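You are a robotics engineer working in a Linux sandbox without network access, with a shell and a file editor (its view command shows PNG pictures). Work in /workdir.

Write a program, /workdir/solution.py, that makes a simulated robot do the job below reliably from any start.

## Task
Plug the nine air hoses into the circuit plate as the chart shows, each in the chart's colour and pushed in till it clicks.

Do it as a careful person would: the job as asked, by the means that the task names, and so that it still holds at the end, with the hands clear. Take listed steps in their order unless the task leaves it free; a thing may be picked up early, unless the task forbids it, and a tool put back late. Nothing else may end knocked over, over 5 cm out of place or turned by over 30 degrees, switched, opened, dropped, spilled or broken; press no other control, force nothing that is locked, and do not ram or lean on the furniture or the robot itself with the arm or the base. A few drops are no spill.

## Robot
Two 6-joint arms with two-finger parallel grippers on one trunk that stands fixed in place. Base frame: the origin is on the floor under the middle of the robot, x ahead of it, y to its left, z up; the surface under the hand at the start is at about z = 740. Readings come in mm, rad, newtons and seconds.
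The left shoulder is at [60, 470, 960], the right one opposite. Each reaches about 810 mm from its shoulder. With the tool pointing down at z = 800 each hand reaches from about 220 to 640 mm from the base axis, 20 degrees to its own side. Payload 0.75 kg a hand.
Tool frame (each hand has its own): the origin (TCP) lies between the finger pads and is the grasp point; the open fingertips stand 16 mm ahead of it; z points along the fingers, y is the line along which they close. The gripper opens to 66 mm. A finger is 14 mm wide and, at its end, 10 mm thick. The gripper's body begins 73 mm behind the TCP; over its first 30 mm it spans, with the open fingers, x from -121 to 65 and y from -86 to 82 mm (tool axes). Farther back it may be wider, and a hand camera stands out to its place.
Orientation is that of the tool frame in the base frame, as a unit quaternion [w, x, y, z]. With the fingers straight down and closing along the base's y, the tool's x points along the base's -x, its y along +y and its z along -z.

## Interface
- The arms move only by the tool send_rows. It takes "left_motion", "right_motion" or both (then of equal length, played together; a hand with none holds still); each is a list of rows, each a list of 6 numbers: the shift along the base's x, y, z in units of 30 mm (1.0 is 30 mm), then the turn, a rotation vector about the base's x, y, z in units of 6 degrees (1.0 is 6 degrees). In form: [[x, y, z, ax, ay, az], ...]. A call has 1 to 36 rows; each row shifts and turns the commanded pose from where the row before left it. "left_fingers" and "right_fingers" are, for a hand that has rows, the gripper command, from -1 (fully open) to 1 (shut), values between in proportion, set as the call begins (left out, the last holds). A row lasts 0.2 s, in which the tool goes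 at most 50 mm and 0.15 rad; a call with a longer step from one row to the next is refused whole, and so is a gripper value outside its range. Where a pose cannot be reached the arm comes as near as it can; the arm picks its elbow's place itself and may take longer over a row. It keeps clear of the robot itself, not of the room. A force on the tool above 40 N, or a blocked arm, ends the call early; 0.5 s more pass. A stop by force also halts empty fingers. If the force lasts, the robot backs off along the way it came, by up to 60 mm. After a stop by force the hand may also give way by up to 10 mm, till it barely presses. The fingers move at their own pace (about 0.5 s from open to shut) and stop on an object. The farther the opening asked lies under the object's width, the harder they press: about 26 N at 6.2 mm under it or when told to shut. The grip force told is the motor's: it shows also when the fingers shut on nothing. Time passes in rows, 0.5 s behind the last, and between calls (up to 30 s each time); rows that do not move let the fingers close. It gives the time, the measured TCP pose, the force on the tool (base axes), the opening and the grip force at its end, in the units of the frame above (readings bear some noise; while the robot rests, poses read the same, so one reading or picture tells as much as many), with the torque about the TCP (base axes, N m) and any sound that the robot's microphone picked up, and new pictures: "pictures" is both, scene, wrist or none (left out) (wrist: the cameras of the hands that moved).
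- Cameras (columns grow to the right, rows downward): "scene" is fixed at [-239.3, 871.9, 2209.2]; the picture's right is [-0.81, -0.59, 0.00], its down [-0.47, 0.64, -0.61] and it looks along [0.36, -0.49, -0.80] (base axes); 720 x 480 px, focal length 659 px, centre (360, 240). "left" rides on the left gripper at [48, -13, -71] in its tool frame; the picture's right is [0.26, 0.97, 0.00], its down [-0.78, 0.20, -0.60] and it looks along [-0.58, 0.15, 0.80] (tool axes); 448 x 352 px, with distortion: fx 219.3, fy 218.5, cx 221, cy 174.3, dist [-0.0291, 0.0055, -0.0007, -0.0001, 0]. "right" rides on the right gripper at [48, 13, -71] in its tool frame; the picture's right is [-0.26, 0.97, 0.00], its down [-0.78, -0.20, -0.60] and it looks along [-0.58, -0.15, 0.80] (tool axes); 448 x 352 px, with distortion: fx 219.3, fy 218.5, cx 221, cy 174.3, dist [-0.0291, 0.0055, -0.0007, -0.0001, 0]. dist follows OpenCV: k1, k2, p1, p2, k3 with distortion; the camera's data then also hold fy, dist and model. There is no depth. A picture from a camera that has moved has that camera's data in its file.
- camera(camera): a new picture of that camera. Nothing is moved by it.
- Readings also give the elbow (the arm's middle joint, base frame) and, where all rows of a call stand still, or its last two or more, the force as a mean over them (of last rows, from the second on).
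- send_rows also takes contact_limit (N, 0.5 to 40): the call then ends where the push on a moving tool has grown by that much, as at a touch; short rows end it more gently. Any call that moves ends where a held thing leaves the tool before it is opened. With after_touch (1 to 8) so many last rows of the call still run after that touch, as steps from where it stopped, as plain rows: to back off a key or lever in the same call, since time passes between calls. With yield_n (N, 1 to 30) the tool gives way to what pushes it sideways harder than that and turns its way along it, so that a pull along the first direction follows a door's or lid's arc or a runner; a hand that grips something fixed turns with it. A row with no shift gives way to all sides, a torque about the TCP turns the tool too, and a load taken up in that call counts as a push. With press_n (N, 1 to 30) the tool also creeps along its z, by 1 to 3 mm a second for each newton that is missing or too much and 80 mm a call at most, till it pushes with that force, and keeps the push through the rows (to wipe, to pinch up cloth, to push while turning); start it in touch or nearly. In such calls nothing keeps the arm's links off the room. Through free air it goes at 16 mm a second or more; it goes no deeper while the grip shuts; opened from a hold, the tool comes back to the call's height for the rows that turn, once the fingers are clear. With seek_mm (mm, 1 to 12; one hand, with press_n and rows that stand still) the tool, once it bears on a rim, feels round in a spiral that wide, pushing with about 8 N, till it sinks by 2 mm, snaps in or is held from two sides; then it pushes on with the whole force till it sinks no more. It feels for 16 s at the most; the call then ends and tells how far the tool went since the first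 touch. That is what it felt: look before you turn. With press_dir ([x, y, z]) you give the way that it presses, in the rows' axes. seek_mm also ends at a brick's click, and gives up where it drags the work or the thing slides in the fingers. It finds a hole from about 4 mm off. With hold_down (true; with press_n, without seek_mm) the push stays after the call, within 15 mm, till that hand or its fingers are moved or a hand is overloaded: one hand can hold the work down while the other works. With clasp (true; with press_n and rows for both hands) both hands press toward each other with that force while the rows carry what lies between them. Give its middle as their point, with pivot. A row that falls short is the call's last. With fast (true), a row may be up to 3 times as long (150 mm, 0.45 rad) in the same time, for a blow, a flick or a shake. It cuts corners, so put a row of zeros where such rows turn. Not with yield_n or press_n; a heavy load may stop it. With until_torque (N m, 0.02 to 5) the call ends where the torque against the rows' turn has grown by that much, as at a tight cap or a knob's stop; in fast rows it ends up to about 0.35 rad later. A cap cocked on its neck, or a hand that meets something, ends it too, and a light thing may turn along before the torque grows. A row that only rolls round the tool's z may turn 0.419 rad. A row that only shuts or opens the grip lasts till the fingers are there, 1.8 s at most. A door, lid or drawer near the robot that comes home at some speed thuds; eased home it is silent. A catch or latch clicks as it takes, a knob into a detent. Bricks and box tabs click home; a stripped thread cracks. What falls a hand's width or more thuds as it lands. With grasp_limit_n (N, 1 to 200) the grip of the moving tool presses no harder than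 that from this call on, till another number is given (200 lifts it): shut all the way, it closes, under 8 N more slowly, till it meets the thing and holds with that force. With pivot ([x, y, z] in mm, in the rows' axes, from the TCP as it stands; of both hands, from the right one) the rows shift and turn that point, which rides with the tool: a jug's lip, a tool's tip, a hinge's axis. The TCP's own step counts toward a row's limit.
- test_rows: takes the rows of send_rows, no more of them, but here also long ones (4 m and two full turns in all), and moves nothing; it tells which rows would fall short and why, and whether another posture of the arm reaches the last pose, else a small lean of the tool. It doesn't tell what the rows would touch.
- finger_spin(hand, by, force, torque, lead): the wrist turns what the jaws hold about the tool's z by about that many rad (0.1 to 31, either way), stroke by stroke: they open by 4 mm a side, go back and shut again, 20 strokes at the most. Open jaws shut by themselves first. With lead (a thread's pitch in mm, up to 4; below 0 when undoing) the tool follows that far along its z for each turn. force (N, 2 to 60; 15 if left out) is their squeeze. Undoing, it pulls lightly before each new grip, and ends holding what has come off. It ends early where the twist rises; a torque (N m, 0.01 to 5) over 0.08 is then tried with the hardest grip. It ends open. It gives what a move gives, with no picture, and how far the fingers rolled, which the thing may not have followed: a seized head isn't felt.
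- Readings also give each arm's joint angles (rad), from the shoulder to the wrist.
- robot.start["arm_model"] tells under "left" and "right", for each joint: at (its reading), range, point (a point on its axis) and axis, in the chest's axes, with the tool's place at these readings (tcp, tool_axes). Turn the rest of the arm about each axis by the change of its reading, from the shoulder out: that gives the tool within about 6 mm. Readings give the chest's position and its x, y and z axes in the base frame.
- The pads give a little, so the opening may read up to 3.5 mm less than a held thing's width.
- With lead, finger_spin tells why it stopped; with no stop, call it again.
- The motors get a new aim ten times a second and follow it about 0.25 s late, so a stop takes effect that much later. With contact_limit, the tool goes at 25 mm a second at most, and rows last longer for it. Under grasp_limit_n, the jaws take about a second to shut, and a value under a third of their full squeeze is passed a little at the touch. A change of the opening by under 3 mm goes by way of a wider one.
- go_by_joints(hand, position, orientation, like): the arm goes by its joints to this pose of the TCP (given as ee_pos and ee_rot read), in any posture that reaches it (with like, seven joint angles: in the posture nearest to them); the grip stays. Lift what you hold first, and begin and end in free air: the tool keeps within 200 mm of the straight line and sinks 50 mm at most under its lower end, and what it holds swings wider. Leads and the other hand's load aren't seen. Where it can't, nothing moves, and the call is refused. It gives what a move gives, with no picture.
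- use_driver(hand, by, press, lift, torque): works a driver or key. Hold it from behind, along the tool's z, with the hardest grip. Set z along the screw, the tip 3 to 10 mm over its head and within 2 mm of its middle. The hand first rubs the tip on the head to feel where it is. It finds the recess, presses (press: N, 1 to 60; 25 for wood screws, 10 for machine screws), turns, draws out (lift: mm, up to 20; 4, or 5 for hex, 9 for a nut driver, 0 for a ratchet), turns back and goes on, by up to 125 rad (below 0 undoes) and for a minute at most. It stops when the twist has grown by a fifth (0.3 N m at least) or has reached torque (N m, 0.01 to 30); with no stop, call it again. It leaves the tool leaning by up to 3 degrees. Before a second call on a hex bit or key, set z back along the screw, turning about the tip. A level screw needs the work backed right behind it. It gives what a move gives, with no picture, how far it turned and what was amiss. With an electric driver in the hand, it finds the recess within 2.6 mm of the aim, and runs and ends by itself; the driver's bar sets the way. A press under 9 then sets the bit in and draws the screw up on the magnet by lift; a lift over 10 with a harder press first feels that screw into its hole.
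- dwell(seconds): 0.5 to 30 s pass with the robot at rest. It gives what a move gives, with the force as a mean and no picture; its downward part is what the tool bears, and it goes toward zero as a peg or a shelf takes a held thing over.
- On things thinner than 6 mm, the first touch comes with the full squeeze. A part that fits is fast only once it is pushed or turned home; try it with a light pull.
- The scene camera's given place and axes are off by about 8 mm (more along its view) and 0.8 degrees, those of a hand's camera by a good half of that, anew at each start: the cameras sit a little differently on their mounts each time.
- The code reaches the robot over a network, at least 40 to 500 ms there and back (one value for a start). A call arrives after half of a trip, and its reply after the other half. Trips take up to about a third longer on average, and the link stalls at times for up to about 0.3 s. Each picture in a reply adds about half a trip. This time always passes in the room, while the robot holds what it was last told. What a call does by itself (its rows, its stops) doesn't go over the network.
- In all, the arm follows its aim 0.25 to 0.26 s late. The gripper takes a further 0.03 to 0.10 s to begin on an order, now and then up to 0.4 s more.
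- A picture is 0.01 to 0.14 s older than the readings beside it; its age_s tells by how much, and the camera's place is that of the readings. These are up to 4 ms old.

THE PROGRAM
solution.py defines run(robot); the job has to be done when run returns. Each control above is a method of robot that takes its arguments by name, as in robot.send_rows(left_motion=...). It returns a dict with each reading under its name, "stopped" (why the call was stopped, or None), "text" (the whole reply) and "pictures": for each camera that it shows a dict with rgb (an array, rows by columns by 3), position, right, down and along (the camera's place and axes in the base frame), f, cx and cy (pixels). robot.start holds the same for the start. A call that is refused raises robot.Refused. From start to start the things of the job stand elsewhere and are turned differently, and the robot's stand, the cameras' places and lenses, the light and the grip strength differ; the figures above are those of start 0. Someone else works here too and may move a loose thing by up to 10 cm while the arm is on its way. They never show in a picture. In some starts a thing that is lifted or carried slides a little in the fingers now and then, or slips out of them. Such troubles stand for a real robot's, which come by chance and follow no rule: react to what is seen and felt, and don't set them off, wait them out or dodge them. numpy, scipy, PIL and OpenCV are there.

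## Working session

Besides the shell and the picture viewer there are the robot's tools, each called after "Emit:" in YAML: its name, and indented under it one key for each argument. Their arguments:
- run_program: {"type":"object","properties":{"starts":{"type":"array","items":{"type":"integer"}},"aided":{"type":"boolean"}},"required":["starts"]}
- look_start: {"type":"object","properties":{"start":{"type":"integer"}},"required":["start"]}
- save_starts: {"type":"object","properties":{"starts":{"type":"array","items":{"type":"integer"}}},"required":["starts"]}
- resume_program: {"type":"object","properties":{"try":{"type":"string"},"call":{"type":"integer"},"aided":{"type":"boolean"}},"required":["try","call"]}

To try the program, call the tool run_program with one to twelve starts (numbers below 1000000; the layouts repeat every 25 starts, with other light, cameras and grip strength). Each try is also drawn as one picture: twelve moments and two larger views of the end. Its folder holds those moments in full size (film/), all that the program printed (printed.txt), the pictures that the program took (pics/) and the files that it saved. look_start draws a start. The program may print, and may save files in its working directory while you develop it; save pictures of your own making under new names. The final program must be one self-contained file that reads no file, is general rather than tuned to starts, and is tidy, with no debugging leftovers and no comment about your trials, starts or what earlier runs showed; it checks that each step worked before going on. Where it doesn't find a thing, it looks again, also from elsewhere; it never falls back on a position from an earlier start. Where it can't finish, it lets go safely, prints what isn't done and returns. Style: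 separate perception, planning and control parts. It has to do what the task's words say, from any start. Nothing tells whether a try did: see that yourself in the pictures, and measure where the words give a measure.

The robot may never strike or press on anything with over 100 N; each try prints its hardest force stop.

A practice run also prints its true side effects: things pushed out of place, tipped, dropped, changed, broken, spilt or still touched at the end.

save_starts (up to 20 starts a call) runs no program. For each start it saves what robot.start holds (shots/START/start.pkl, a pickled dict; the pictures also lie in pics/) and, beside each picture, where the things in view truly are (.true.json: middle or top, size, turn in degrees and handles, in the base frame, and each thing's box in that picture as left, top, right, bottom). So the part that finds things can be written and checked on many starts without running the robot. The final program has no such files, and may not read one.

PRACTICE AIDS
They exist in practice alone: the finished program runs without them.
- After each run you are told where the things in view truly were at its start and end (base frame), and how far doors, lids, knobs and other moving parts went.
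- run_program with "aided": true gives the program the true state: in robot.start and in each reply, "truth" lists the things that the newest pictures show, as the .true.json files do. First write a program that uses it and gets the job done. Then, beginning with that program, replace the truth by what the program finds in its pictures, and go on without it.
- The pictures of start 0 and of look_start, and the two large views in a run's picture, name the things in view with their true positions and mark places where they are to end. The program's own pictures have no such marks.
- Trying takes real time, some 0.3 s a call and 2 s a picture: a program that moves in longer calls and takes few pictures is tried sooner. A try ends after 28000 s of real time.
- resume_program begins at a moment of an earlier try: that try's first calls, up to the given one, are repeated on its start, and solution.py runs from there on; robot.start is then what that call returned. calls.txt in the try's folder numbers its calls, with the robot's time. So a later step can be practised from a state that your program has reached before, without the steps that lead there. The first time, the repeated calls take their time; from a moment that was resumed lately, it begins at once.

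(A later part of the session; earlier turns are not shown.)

```bash
cd /workdir; ls; wc -l src/*; cat src/f_job.py
```

```text
__pycache__
dev
pics
runs
shots
solution.py
src
start0
v
   236 src/a_geometry.py
   284 src/b_ports.py
   271 src/c_plugs.py
   683 src/d_plan.py
   246 src/e_control.py
   648 src/f_job.py
  2368 total


# =============================================================================
# Control: the skills
# =============================================================================

# Views of the plate for the left hand (mirrored for the right): place from the plate's origin, azimuth and tilt.
PLATE_VIEWS = [((-30, 90, 108), -20, 0), ((-10, 60, 98), -55, 10), ((0, 60, 68), -80, 45),
               ((-30, 30, 68), -15, 45), ((20, 150, 108), -95, 10)]
# Where to look for hoses on the table, from the plate's origin, for the left hand (mirrored for the right).
TABLE_VIEWS = [(-30, 345), (150, 345), (-60, 460), (130, 460), (-80, 250), (260, 330),
               (60, 260), (40, 420), (250, 480), (-110, 370)]


class Skills:
    """What the two hands can do with a hose. Every skill checks its result and raises Trouble if it fails."""

    def __init__(self, rig):
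        self.rig = rig
        self.seated = set()                             # ports that have their plug
        self.unchecked = set()                          # those of them that have to be looked at
        self.grips = {hand: None for hand in HANDS}     # the plug that a hand holds, in its tool frame
        self.colour, self.ports = None, ()              # of the hose in hand
        self.setbacks = []
        self.dropped_at = None                          # where the hose in hand has left the fingers
        self.sighted = {}                               # for each colour, where plugs of it were last seen
        self.random = np.random.default_rng(0)

    @property
    def scene(self):
        return Scene(self.rig.calibration.plate(), self.seated, self.setbacks)

    def begin(self, colour, ports):
        self.colour, self.ports, self.setbacks, self.dropped_at = colour, ports, [], None

    def setback(self, hand, message):
        """Remember the pose at which a step has failed, and return the Trouble to raise."""
        self.setbacks.append((hand, self.rig.pose(hand)))
        return Trouble(message)

    @contextmanager
    def planned(self, postures):
        """Should the enclosed step fail, its hands' planned postures count as setbacks too."""
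        try:
            yield
        except Trouble:
            self.setbacks += [(hand, forward(hand, q)) for hand, q in postures.items()]
            raise

    def holders(self):
        """The hands that hold the hose, going by their openings."""
        for hand, grip in self.grips.items():
            if grip and self.rig.width(hand) < 1.2:
                self.grips[hand], self.dropped_at = None, self.rig.pose(hand).p
            elif grip and self.rig.width(hand) < 5 and not by_the_neck(grip):
                self.grips[hand] = NECK_GRIP
        return [hand for hand in HANDS if self.grips[hand]]

    def require_hold(self, *hands):
        if not set(hands) <= set(self.holders()):
            raise Trouble('the hose has slipped out of the fingers')

    def anchors(self):
        """The ports in which the hose in hand is seated."""
        return [name for name in self.ports if name in self.seated]

    def rivals(self):
        """For each other unfinished hose of the colour in hand, the ports in which it is seated."""
        return [self.seated.intersection(ports) for colour, *ports in CHART
                if colour == self.colour and tuple(ports) != self.ports and not self.seated.issuperset(ports)]

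    def doubted(self):
        """The ports that have to be looked at; a plug that is pulled out of any of them pops."""
        if self.rig.heard('pop'):
            self.unchecked = set(self.seated)
        return self.unchecked

    # ---- moving about ----

    def move(self, paths, speed, openings=None):
        """Follow paths; hands that meet something go back the way they came."""
        mishap = self.rig.follow(paths, speed, openings)
        if mishap:
            troubles = [self.setback(hand, f'a move has failed: {mishap}') for hand in paths]
            if 'left the tool' not in mishap:
                self.rig.follow(stretches(paths, self.rig.progress(paths), 0), 60.0)
            raise troubles[0]

    def travel(self, goals, speed=160.0, openings=None):
        """Take hands to one of their goal postures, clear of the scene and without stretching the hose."""
        rig, scene, grips = self.rig, self.scene, {hand: self.grips[hand] for hand in self.holders()}
        widths = {hand: HOLDING if hand in grips else max(rig.openings[hand], (openings or {}).get(hand, 0))
                  for hand in HANDS}
        paths = route(scene, {hand: rig.posture(hand) for hand in HANDS}, goals, widths,
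                      hose_load(scene, self.colour, grips, self.anchors()))
        self.move(paths, min(speed, 120.0) if set(grips) & set(goals) else speed, openings)
        for hand in rig.adrift & set(goals):
            rig.go_by_joints(hand, paths[hand][-1])

    def glide(self, goals, speed=80.0):
        """Take hands to poses along straight lines."""
        self.move({hand: straight_path(hand, self.rig.posture(hand), goal) for hand, goal in goals.items()}, speed)

    def rest(self, *hands):
        self.travel({hand: rest_postures(self.scene, hand) for hand in hands}, 200.0)

    def withdraw(self, hand):
        """Draw the empty fingers back and go out of the way."""
        for goal in way_back(self.scene, hand, self.rig.pose(hand), self.rig.openings[hand]):
            self.glide({hand: goal})
        self.rest(hand)

    def regroup(self):
        """After a failed step, take empty hands out of the way and raise the others off the plate."""
        rig = self.rig
        rig.wait(1.0)
        holders = self.holders()
        for hand in HANDS:
            if hand not in holders and norm(rig.pose(hand).p - forward(hand, rest_postures(self.scene, hand)[0]).p) > 30:
                rig.fingers(hand, max(rig.openings[hand], RELEASE_OPENING))
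                self.withdraw(hand)
        rise = TABLE_Z + PORT_HEIGHT + 70 - min((rig.pose(hand).p[2] for hand in holders), default=np.inf)
        if rise > 5:
            self.glide({hand: rig.pose(hand).shifted(rise * UP) for hand in holders}, 60.0)
        for hand in holders:
            self.inspect_grip(hand)

    # ---- looking ----

    def survey(self, hand):
        """Find the plate and calibrate an arm on its ports."""
        calibration, good = self.rig.calibration, 0
        for count, (place, azimuth, tilt) in enumerate(PLATE_VIEWS * 4):
            offset = np.multiply(place, [1, SIDE[hand], 1]) + (count >= 5) * self.random.uniform([-60, -60, 0], 60)
            pose = Pose(calibration.plate().p + offset, leaning(np.radians(azimuth) * SIDE[hand], np.radians(tilt)))
            self.travel({hand: postures_near(hand, pose)}, 200.0)
            picture = self.rig.look(hand)
            good += calibration.search(picture) if good < 2 else len(calibration.learn(picture, 8)) >= 3
            if good == len(PLATE_VIEWS):
                calibration.refit()
                return self.rest(hand)
        raise Trouble(f'the {hand} camera does not find the plate')

    def look_down(self, place, distance):
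        """A picture of a place on the table, by the hand on that side."""
        hand = 'left' if place[1] > self.scene.plate.p[1] else 'right'
        if norm((self.rig.pose(OTHER[hand]).p - place)[:2]) < 300:
            self.rest(OTHER[hand])
        distance += 80 * over_plate(self.scene, place, 25)
        self.travel({hand: viewing_postures(hand, np.r_[place[:2], TABLE_Z], distance)}, 200.0, {hand: FULL_OPENING})
        return self.rig.look(hand)

    def find_hose(self):
        """Look over the table, first where the colour was last seen, for plugs: those seen, and the easiest pick."""
        scene, lead, length = self.scene, self.sighted.get(self.colour), HOSE_LENGTH[self.colour]
        views = [np.r_[scene.plate.p[:2] + [x, y * side], TABLE_Z] for x, y in TABLE_VIEWS for side in (-1, 1)]
        if lead is not None:
            views = [lead] + sorted(views, key=lambda view: norm(view - lead))
        anchors = [scene.port(name) for ports in self.rivals() for name in ports]
        seen, options, visited = [], [], []
        while views and len(visited) < 30 and cheapest(options)[0] >= 15 * min(len(options), 8):
            view = views.pop(0)
            if not on_bench(scene, view) or any(norm(view - other) < 50 for other in visited):
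                continue
            visited.append(view)
            picture = self.look_down(view, 235)
            plugs = {colour: [plug for plug in lying_plugs(picture, colour) if on_table(scene, picture, plug)]
                     for colour in TINTS}
            for colour in plugs:
                places = [plug.centre for plug in plugs[colour] if not plug.doubtful]
                if places:
                    self.sighted[colour] = np.mean(places, axis=0)
            free = [plug for plug in plugs[self.colour] if all(norm(plug.tail - anchor) > length for anchor in anchors)]
            seen += free
            options.append(plan_pick(scene, free, sum(plugs.values(), [])))
            views = [np.r_[plug.point(along)[:2], TABLE_Z] for plug in free for along in (0, -length - 40)] + views
        return seen, cheapest(options)

    def find_pinch(self, plug):
        """Look along the hose of a lying plug for the easiest place to pinch it."""
        picture = self.look_down(plug.point(-0.5 * HOSE_LENGTH[self.colour]), 280)
        self.rest(picture.hand)
        return plan_pinch(self.scene.in_detail(), hose_stretches(picture, self.colour, plug))

    def find_loose(self, centre, reaching):
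        """Look round a place for a plug of the hose in hand, however it lies, that is in no port."""
        rig, scene, options = self.rig, self.scene.in_detail(), []
        for count, place in enumerate([centre] + places_round(centre, [110], [0])[::2], 1):
            hand = 'left' if place[1] > 0 else 'right'
            self.travel({hand: viewing_postures(hand, place, 260)}, 200.0, {hand: FULL_OPENING})
            pictures = [rig.look(hand)]
            self.travel({hand: [shifted_posture(hand, rig.posture(hand), 70 * SIDE[hand] * rig.pose(hand).R[:, 1])]})
            pictures.append(rig.look(hand))
            self.rest(hand)
            for plug in loose_plugs(pictures, self.colour, scene.seated_plugs()):
                distance, height = norm(plug.centre - centre), plug.centre[2] - TABLE_Z
                foreign = self.anchors() and (height < 13 and self.rivals() or distance > HOSE_LENGTH[self.colour] + 45)
                note('loose', P(plug), plug.doubtful, foreign)
                if on_bench(scene, plug.centre) and not foreign:
                    cost, option = plan_retrieval(scene, plug, reaching)
                    note('cost', cost)
                    options.append((cost + 0.1 * distance + 40 * (height < 22), option))
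            if cheapest(options)[0] < 25 + 15 * count:
                break
        return chosen(cheapest([option for option in options if option[0] < 250]), f'take the loose {self.colour} hose')

    def check_ports(self, names):
        """Look at doubted ports with a free hand; one that is seen to be empty counts as not done."""
        rig, free = self.rig, [hand for hand in HANDS if hand not in self.holders()]
        for name in sorted(names, key=PORT_NAMES.index) * 3:
            scene, poses = self.scene, {hand: rig.pose(hand) for hand in HANDS}
            view = name in self.doubted() and plan_view(scene, scene.port(name), free, poses)[1]
            if not view:
                continue
            hand, q = view
            self.travel({hand: [q]}, 200.0, {hand: FULL_OPENING})
            picture = rig.look(hand)
            self.setbacks.append((hand, rig.pose(hand)))
            self.rest(hand)
            for port in list(self.unchecked):
                empty = find_port(picture, scene.port(port), 3) is not None
                if empty != shows_barrel(picture, PORT_COLOURS[port], seated_plug(scene.port(port))):
                    note('checked', port, not empty)
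                    self.unchecked.remove(port)
                    if empty:
                        self.seated.remove(port)
        note('unchecked', self.unchecked)
        self.unchecked -= set(names)

    def review(self):
        """Look at every port that counts as done."""
        self.unchecked = set(self.seated)
        self.check_ports(set(self.seated))

    def sight_lying(self, hand, expected):
        """A closer look at a plug that has been seen on the table."""
        plugs = lying_plugs(self.rig.look(hand), self.colour)
        distance, plug = cheapest([(norm(plug.centre - expected.centre), plug) for plug in plugs])
        if distance < 20 and plug.doubtful and plug.axis @ expected.axis < 0:
            plug = plug.reversed()
        if distance > 20 or plug.axis @ expected.axis < 0.8:
            raise Trouble('the plug is not where it was')
        return plug

    def sight_hanging(self, hand, expected):
        """The free plug of the hose that the other hand holds; it may still be swinging."""
        tolerance = min(28 + 4 * len(self.setbacks), 70) if self.anchors() else 70
        for _ in range(3):
            self.require_hold(OTHER[hand])
            plug = hanging_plug(self.rig.look(hand), self.colour, expected, tolerance, self.scene.seated_plugs())
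            note('hanging', plug and P(plug))
            if plug:
                return plug
            self.rig.wait(1.5)
        raise self.setback(hand, 'the hanging plug is not in view')

    def inspect_grip(self, hand, picture=None):
        """Measure anew how the plug sits in the fingers."""
        if not by_the_neck(self.grips[hand]):
            picture = picture or self.rig.look(hand)
            self.grips[hand] = held_plug(picture, self.colour, self.rig.pose(hand), self.grips[hand])
        return self.grips[hand]

    # ---- taking hold and letting go ----

    def close(self, hand, plug):
        """Shut the fingers on a plug or on its hose's neck."""
        grip = plug.carried(self.rig.pose(hand).inverse())
        self.rig.fingers(hand, 0)
        narrowest, widest = (1.2, 10) if by_the_neck(grip) else (9.5, 16)
        if not narrowest < self.rig.width(hand) < widest:
            raise self.setback(hand, 'the fingers have missed the plug')
        self.grips[hand] = grip
        self.inspect_grip(hand)

    def lower(self, hand, goal, height):
        """Bring the fingers down to a height over their goal, unless they meet something."""
        rig = self.rig
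        if not postures(hand, goal):
            raise Trouble('the hose lies out of reach')
        if rig.pose(hand).p[2] > goal.p[2] + height + 20:
            self.glide({hand: goal.shifted(height * UP)}, 60.0)
< truncated lines 300-350 >
...lug, 2.5, 0.06), 10)
                note('refit', P(plug))
                if plug.quality < 0.3:
                    raise Trouble('the plug is not where it was')
            rig.settle(hand, pose_around(plug, grip, azimuth), 1.5, 3)
            self.close(hand, plug)
        self.glide({hand: rig.pose(hand).shifted(60 * UP + 0.15 * (centre - plug.centre))}, 50.0)
        if not self.anchors():
            self.lift(hand)

    def hand_over(self, handover):
        """Let the free plug hang where planned and take hold of it with the other hand."""
        rig, holder, taker, grip = self.rig, handover.holder, handover.taker, handover.grip

        def goal():
            return pose_around(grasp_target(plug, grip), grip, handover.azimuth)

        def sight(expected):
            return expected if self.anchors() and by_the_neck(grip) else self.sight_hanging(taker, expected)

        with self.planned({holder: handover.holding, taker: handover.taking}):
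            self.travel({holder: [handover.holding]})
            plug = self.grips[holder].carried(rig.pose(holder)) if self.anchors() else Plug(handover.place, -UP)
            self.travel({taker: [posture_near(taker, stand_off(goal(), STAND_OFFS[0]), handover.taking)]},
                        openings={taker: FULL_OPENING})
            plug = sight(plug)
            if not self.anchors() and not handover.suits(goal()):
                note('SHIFT', handover.place - plug.centre)
                self.glide({holder: rig.pose(holder).shifted(handover.place - plug.centre)}, 30.0)
                plug = sight(Plug(handover.place, plug.axis))
            for stage, calm in zip(STAND_OFFS[1:], (12, 6)):
                for _ in range(4):
                    self.glide({taker: stand_off(goal(), stage)})
                    before, plug = plug, sight(plug)
                    if norm(plug.centre - before.centre) < calm:
                        break
                    rig.wait(1.0)
            rig.settle(taker, goal(), 1.5, 3)
            self.close(taker, grasp_target(plug, grip))
        if not self.anchors():
            self.glide({holder: rig.pose(holder).shifted(-45 * UP)})

    def let_go(self, hand, opening=RELEASE_OPENING):
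        self.rig.fingers(hand, opening)
        self.grips[hand] = None
        self.withdraw(hand)

    def pass_on(self, hand, site):
        """With both hands on the hose, leave it hanging from the other one."""
        holder = OTHER[hand]
        handover = chosen(plan_handover(self.scene, self.colour, holder, self.grips[holder], self.grips[hand], site),
                          'pass the hose on')
        self.travel({hand: [handover.taking], holder: [shifted_posture(holder, handover.holding, -40 * UP)]})
        self.require_hold(holder)
        self.let_go(hand, FULL_OPENING)

    def put_down(self):
        """Let go of the hose in hand; one that is in no port is laid on the table beside the plate."""
        holders = self.holders()
        for hand in holders[1:]:
            self.let_go(hand)
        if holders and not self.anchors():
            hand = holders[0]
            plug = Plug(np.r_[self.scene.plate.p[:2] + [-40, 300 * SIDE[hand]], TABLE_Z + 30], [-1, 0, 0])
            pose = pose_around(plug, AIR_GRIP, 0)
            self.travel({hand: postures_near(hand, pose.shifted([80, 0, HOSE_LENGTH[self.colour]]))})
            self.glide({hand: pose})
        for hand in holders[:1]:
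            self.let_go(hand)

    # ---- plugging in ----

    def bring_first(self, hand, ports):
        """Bring a hand's plug over the first port, and the other end near it."""
        other = OTHER[hand]
        way, waiting = chosen(plan_first_plug(self.scene, self.colour, hand, ports, self.grips), f'reach {ports[0]}')
        self.travel({hand: [way.over(100)], other: [shifted_posture(other, waiting, 55 * UP)]})
        self.require_hold(hand, other)
        self.glide({hand: forward(hand, way.over(45)), other: forward(other, waiting)})
        return way

    def bring_second(self, hand, name):
        way = chosen(cheapest(ways_to(self.scene, hand, name, self.grips[hand])), f'reach {name}')
        self.travel({hand: [way.over(90)]}, 90.0)
        return way

    def tip(self, hand):
        return self.rig.pose(hand).to_world(self.grips[hand].tip)

    def plug_in(self, way):
        """Guide the plug to its port by the camera, feel for the hole and push till it clicks."""
        rig, hand, port, search = self.rig, way.hand, way.port, HoleSearch(way.azimuth)

        def aim(height):
            return pose_around(plug_over(port + search.best(), height), self.grips[hand], way.azimuth)

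        for attempt in range(9):
            if attempt % 3 == 0:
                self.glide({hand: aim(18)}, 60.0)
                self.require_hold(hand)
                picture = rig.look(hand)
                fit = fit_for_plugging(self.inspect_grip(hand, picture))
                port, _ = rig.calibration.port_as_seen(picture, way.name, self.seated)
                note('held', P(self.grips[hand]), 'port', _, port - way.port)
                if not fit:
                    raise Trouble('the plug has shifted in the fingers')
            for height in (9, 4, 4):
                if rig.nudge(hand, rig.pose(hand).step_to(aim(height)))['stopped']:
                    raise self.setback(hand, f'the way to {way.name} is blocked')
                if height < 9 and norm((aim(height).p - rig.pose(hand).p)[:2]) < 1.3:
                    break
            note('above', (self.tip(hand) - port) @ about_z(way.azimuth), 'for', search.best() @ about_z(way.azimuth))
            rig.heard('snap')
            rig.exert(hand, aim(-1.5).p - rig.pose(hand).p, [-2 * UP])
            landing = self.tip(hand) - port
            note('landing', landing @ about_z(way.azimuth))
            if self.seat(hand, port):
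                note('SEATED', way.name, hand, attempt, landing @ about_z(way.azimuth), (self.tip(hand) - port) @ about_z(way.azimuth))
                self.seated.add(way.name)
                rig.exert(hand, 0 * UP, [0 * UP])
                return
            search.missed(landing)
        raise self.setback(hand, f'the plug does not click into {way.name}')

    def seat(self, hand, port):
        """Push the plug home, or else draw it out again. True if the port has taken it."""
        for fresh_grip in (False, True):
            if fresh_grip:
                self.rig.exert(hand, 0 * UP, [0 * UP])
                self.rig.fingers(hand, RELEASE_OPENING)
                self.rig.fingers(hand, 0)
            if self.push_home(hand, port):
                return True
            if self.draw_out(hand, port):
                return False
        raise self.setback(hand, 'the plug is stuck in its port without a click')

    def work(self, hand, shift, force, stuck):
        """Push or pull a plug along its pin; a stuck one is rocked to all sides meanwhile."""
        ahead, aside, _ = about_z(heading(self.rig.pose(hand).R[:, 2])).T
        sways = [-ahead, ahead, -aside, aside] if stuck else []
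        self.rig.exert(hand, shift * UP, [force * UP + 6.0 * sway for sway in sways] + [force * UP])
        self.require_hold(hand)

    def push_home(self, hand, port):
        """Push ever harder while the pin sinks into the port. True at the click, False if it bears on the rim."""
        stuck = False
        for force in (5, 8, 11, 13, 15, 17, 17):
            before, rocked = self.tip(hand)[2], stuck
            self.work(hand, -2.0, -force, stuck)
            offset = self.tip(hand) - port
            note('push', force, offset)
            if self.rig.heard('snap'):
                return True
            stuck = before - self.tip(hand)[2] < 0.7
            if rocked and stuck and offset[2] > -2.5 or offset[2] < -PIN_LENGTH - 4 or norm(offset[:2]) > 7:
                break
        return False

    def draw_out(self, hand, port):
        """Lift a plug that has not clicked clear of its port. False if the port holds it fast."""
        for force in (3, 6, 9, 12, 12):
            self.work(hand, 6.0 if force == 3 else 3.0, force, force > 6)
            if self.tip(hand)[2] > port[2] + 4:
                return True
        return False


# =============================================================================
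# Control: the job
# =============================================================================

class Job:
    """Works through the chart, choosing each step from what the hands hold and which ports are done."""

    TURNS = 20                  # at one hose or another
    FAILURES_PER_HOSE = 3
    STEPS_PER_HOSE = 24
    AWKWARD = 220               # the cost of a pick beyond which the hose is rather pulled clear first
    OUT_OF_REACH = 400          # the cost of reaching a port beyond which the hose is rather left to the other hand
    TROUBLES_PER_HOLD = 4       # after so many, a hose that is in no port is put down and taken afresh

    def __init__(self, robot):
        self.skills = Skills(Rig(robot))
        self.roles = {}
        self.failures = Counter()

    def run(self):
        skills = self.skills
        if any(self.attempt(self.prepare) for _ in range(3)):
            for colour, ports in itertools.islice(iter(self.next_hose, None), self.TURNS):
                self.connect(colour, ports)
                self.failures[ports] += not skills.seated.issuperset(ports)
                if skills.doubted() or not self.next_hose():
                    self.attempt(skills.review)
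        self.attempt(skills.regroup)
        for colour, ports in self.unfinished():
            print(f'Not done: the {colour} hose from {ports[0]} to {ports[1]}.')
        if not self.unfinished():
            print('All nine hoses are plugged in.')

    def unfinished(self):
        return [(colour, tuple(ports)) for colour, *ports in CHART if not self.skills.seated.issuperset(ports)]

    def next_hose(self):
        """The hose to work on: of those that have failed least often, first one with an end in a port."""
        return min((hose for hose in self.unfinished() if self.failures[hose[1]] < self.FAILURES_PER_HOSE), default=None,
                   key=lambda hose: (self.failures[hose[1]], self.skills.seated.isdisjoint(hose[1])))

    def attempt(self, action):
        try:
            action()
        except (Trouble, self.skills.rig.robot.Refused) as trouble:
            print(f'Setback: {trouble}')
            return False
        return True

    def prepare(self):
        skills = self.skills
        for hand in HANDS:
            skills.rig.go_by_joints(hand, min(rest_postures(skills.scene, hand), key=strain))
        for hand in HANDS:
            skills.survey(hand)

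    def connect(self, colour, ports):
        """Plug in one hose, or leave it safely."""
        skills, troubles = self.skills, 0
        skills.begin(colour, ports)
        for _ in range(self.STEPS_PER_HOSE):
            if not self.attempt(self.step):
                troubles += 1
                self.attempt(skills.regroup)
                if troubles % self.TROUBLES_PER_HOLD == 0 and not skills.anchors():
                    self.attempt(skills.put_down)
                    self.roles.pop(ports, None)
            if skills.seated.issuperset(ports) or troubles == 3 * self.TROUBLES_PER_HOLD:
                break
        if not self.attempt(skills.put_down):
            for hand in skills.holders():
                self.attempt(lambda: skills.let_go(hand))

    def step(self):
        """Do the next thing for the hose in hand."""
        skills = self.skills
        if skills.anchors():
            self.step_to_second_port()
        else:
            self.step_to_first_port()

    def step_to_first_port(self):
        skills = self.skills
        colour, ports, scene, grips, holders = skills.colour, skills.ports, skills.scene, skills.grips, skills.holders()
        if ports not in self.roles:
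            self.roles[ports] = chosen(plan_roles(scene, colour, ports), f'reach {ports[0]} and {ports[1]}')
        (first, name), (second, last) = self.roles[ports]
        site = (scene.port(name) + scene.port(last)) / 2
        wanted = {hand: AIR_GRIP if hand in (first, second) else NECK_GRIP for hand in HANDS}
        amiss = [hand for hand in holders
                 if not (by_the_neck(grips[hand]) if wanted[hand] is NECK_GRIP else fit_for_plugging(grips[hand]))]
        if not holders:
            self.fetch()
        elif len(holders) == 1:
            hand = holders[0]
            skills.hand_over(chosen(plan_handover(scene, colour, hand, grips[hand], wanted[OTHER[hand]], site), 'hand over'))
        elif amiss:
            skills.pass_on(amiss[0], site)
        else:
            skills.plug_in(skills.bring_first(first, (name, last)))
            skills.let_go(first)

    def step_to_second_port(self):
        skills = self.skills
        colour, scene, grips, holders = skills.colour, skills.scene, skills.grips, skills.holders()
        anchor, = skills.anchors()
        name, = set(skills.ports) - {anchor}
        necks = [hand for hand in holders if by_the_neck(grips[hand])]
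        ready = [hand for hand in holders if fit_for_plugging(grips[hand])]
        if len(holders) == 2:
            skills.let_go(OTHER[(ready or necks or holders)[0]])
        elif anchor in skills.doubted():
            skills.check_ports([anchor])
            if holders and not skills.anchors():
                skills.lift(holders[0])
        elif not holders:
            skills.retrieve(scene.port(anchor), reaching_costs(scene, name))
        elif reaching_costs(scene, name)[OTHER[necks[0]] if necks else holders[0]] > self.OUT_OF_REACH:
            skills.let_go(holders[0])
        elif ready:
            skills.plug_in(skills.bring_second(ready[0], name))
            skills.let_go(ready[0])
        else:
            hand = holders[0]
            skills.hand_over(chosen(plan_anchored_handover(scene, colour, hand, grips[hand], anchor), 'change grips'))

    def fetch(self):
        """Get a hose in hand: one that has fallen on the plate, or else one from the table."""
        skills = self.skills
        middle, fallen = skills.scene.plate.to_world([40, 0, 0]), skills.dropped_at
        skills.dropped_at = None
        if fallen is not None and abs(fallen[1] - middle[1]) < 220:
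            skills.retrieve(np.r_[fallen[:2], middle[2]], dict.fromkeys(HANDS, 0))
            return
        seen, pick = skills.find_hose()
        if not seen:
            skills.retrieve(middle, dict.fromkeys(HANDS, 0))
            return
        if pick[0] > self.AWKWARD:
            cost, pinch = skills.find_pinch(max(seen, key=lambda plug: plug.quality - plug.doubtful))
            if self.AWKWARD + cost < pick[0]:
                skills.pull_clear(*pinch)
                return
        skills.pick(*chosen(pick, f'pick a {skills.colour} hose'))


def run(robot):
    Job(robot).run()
```

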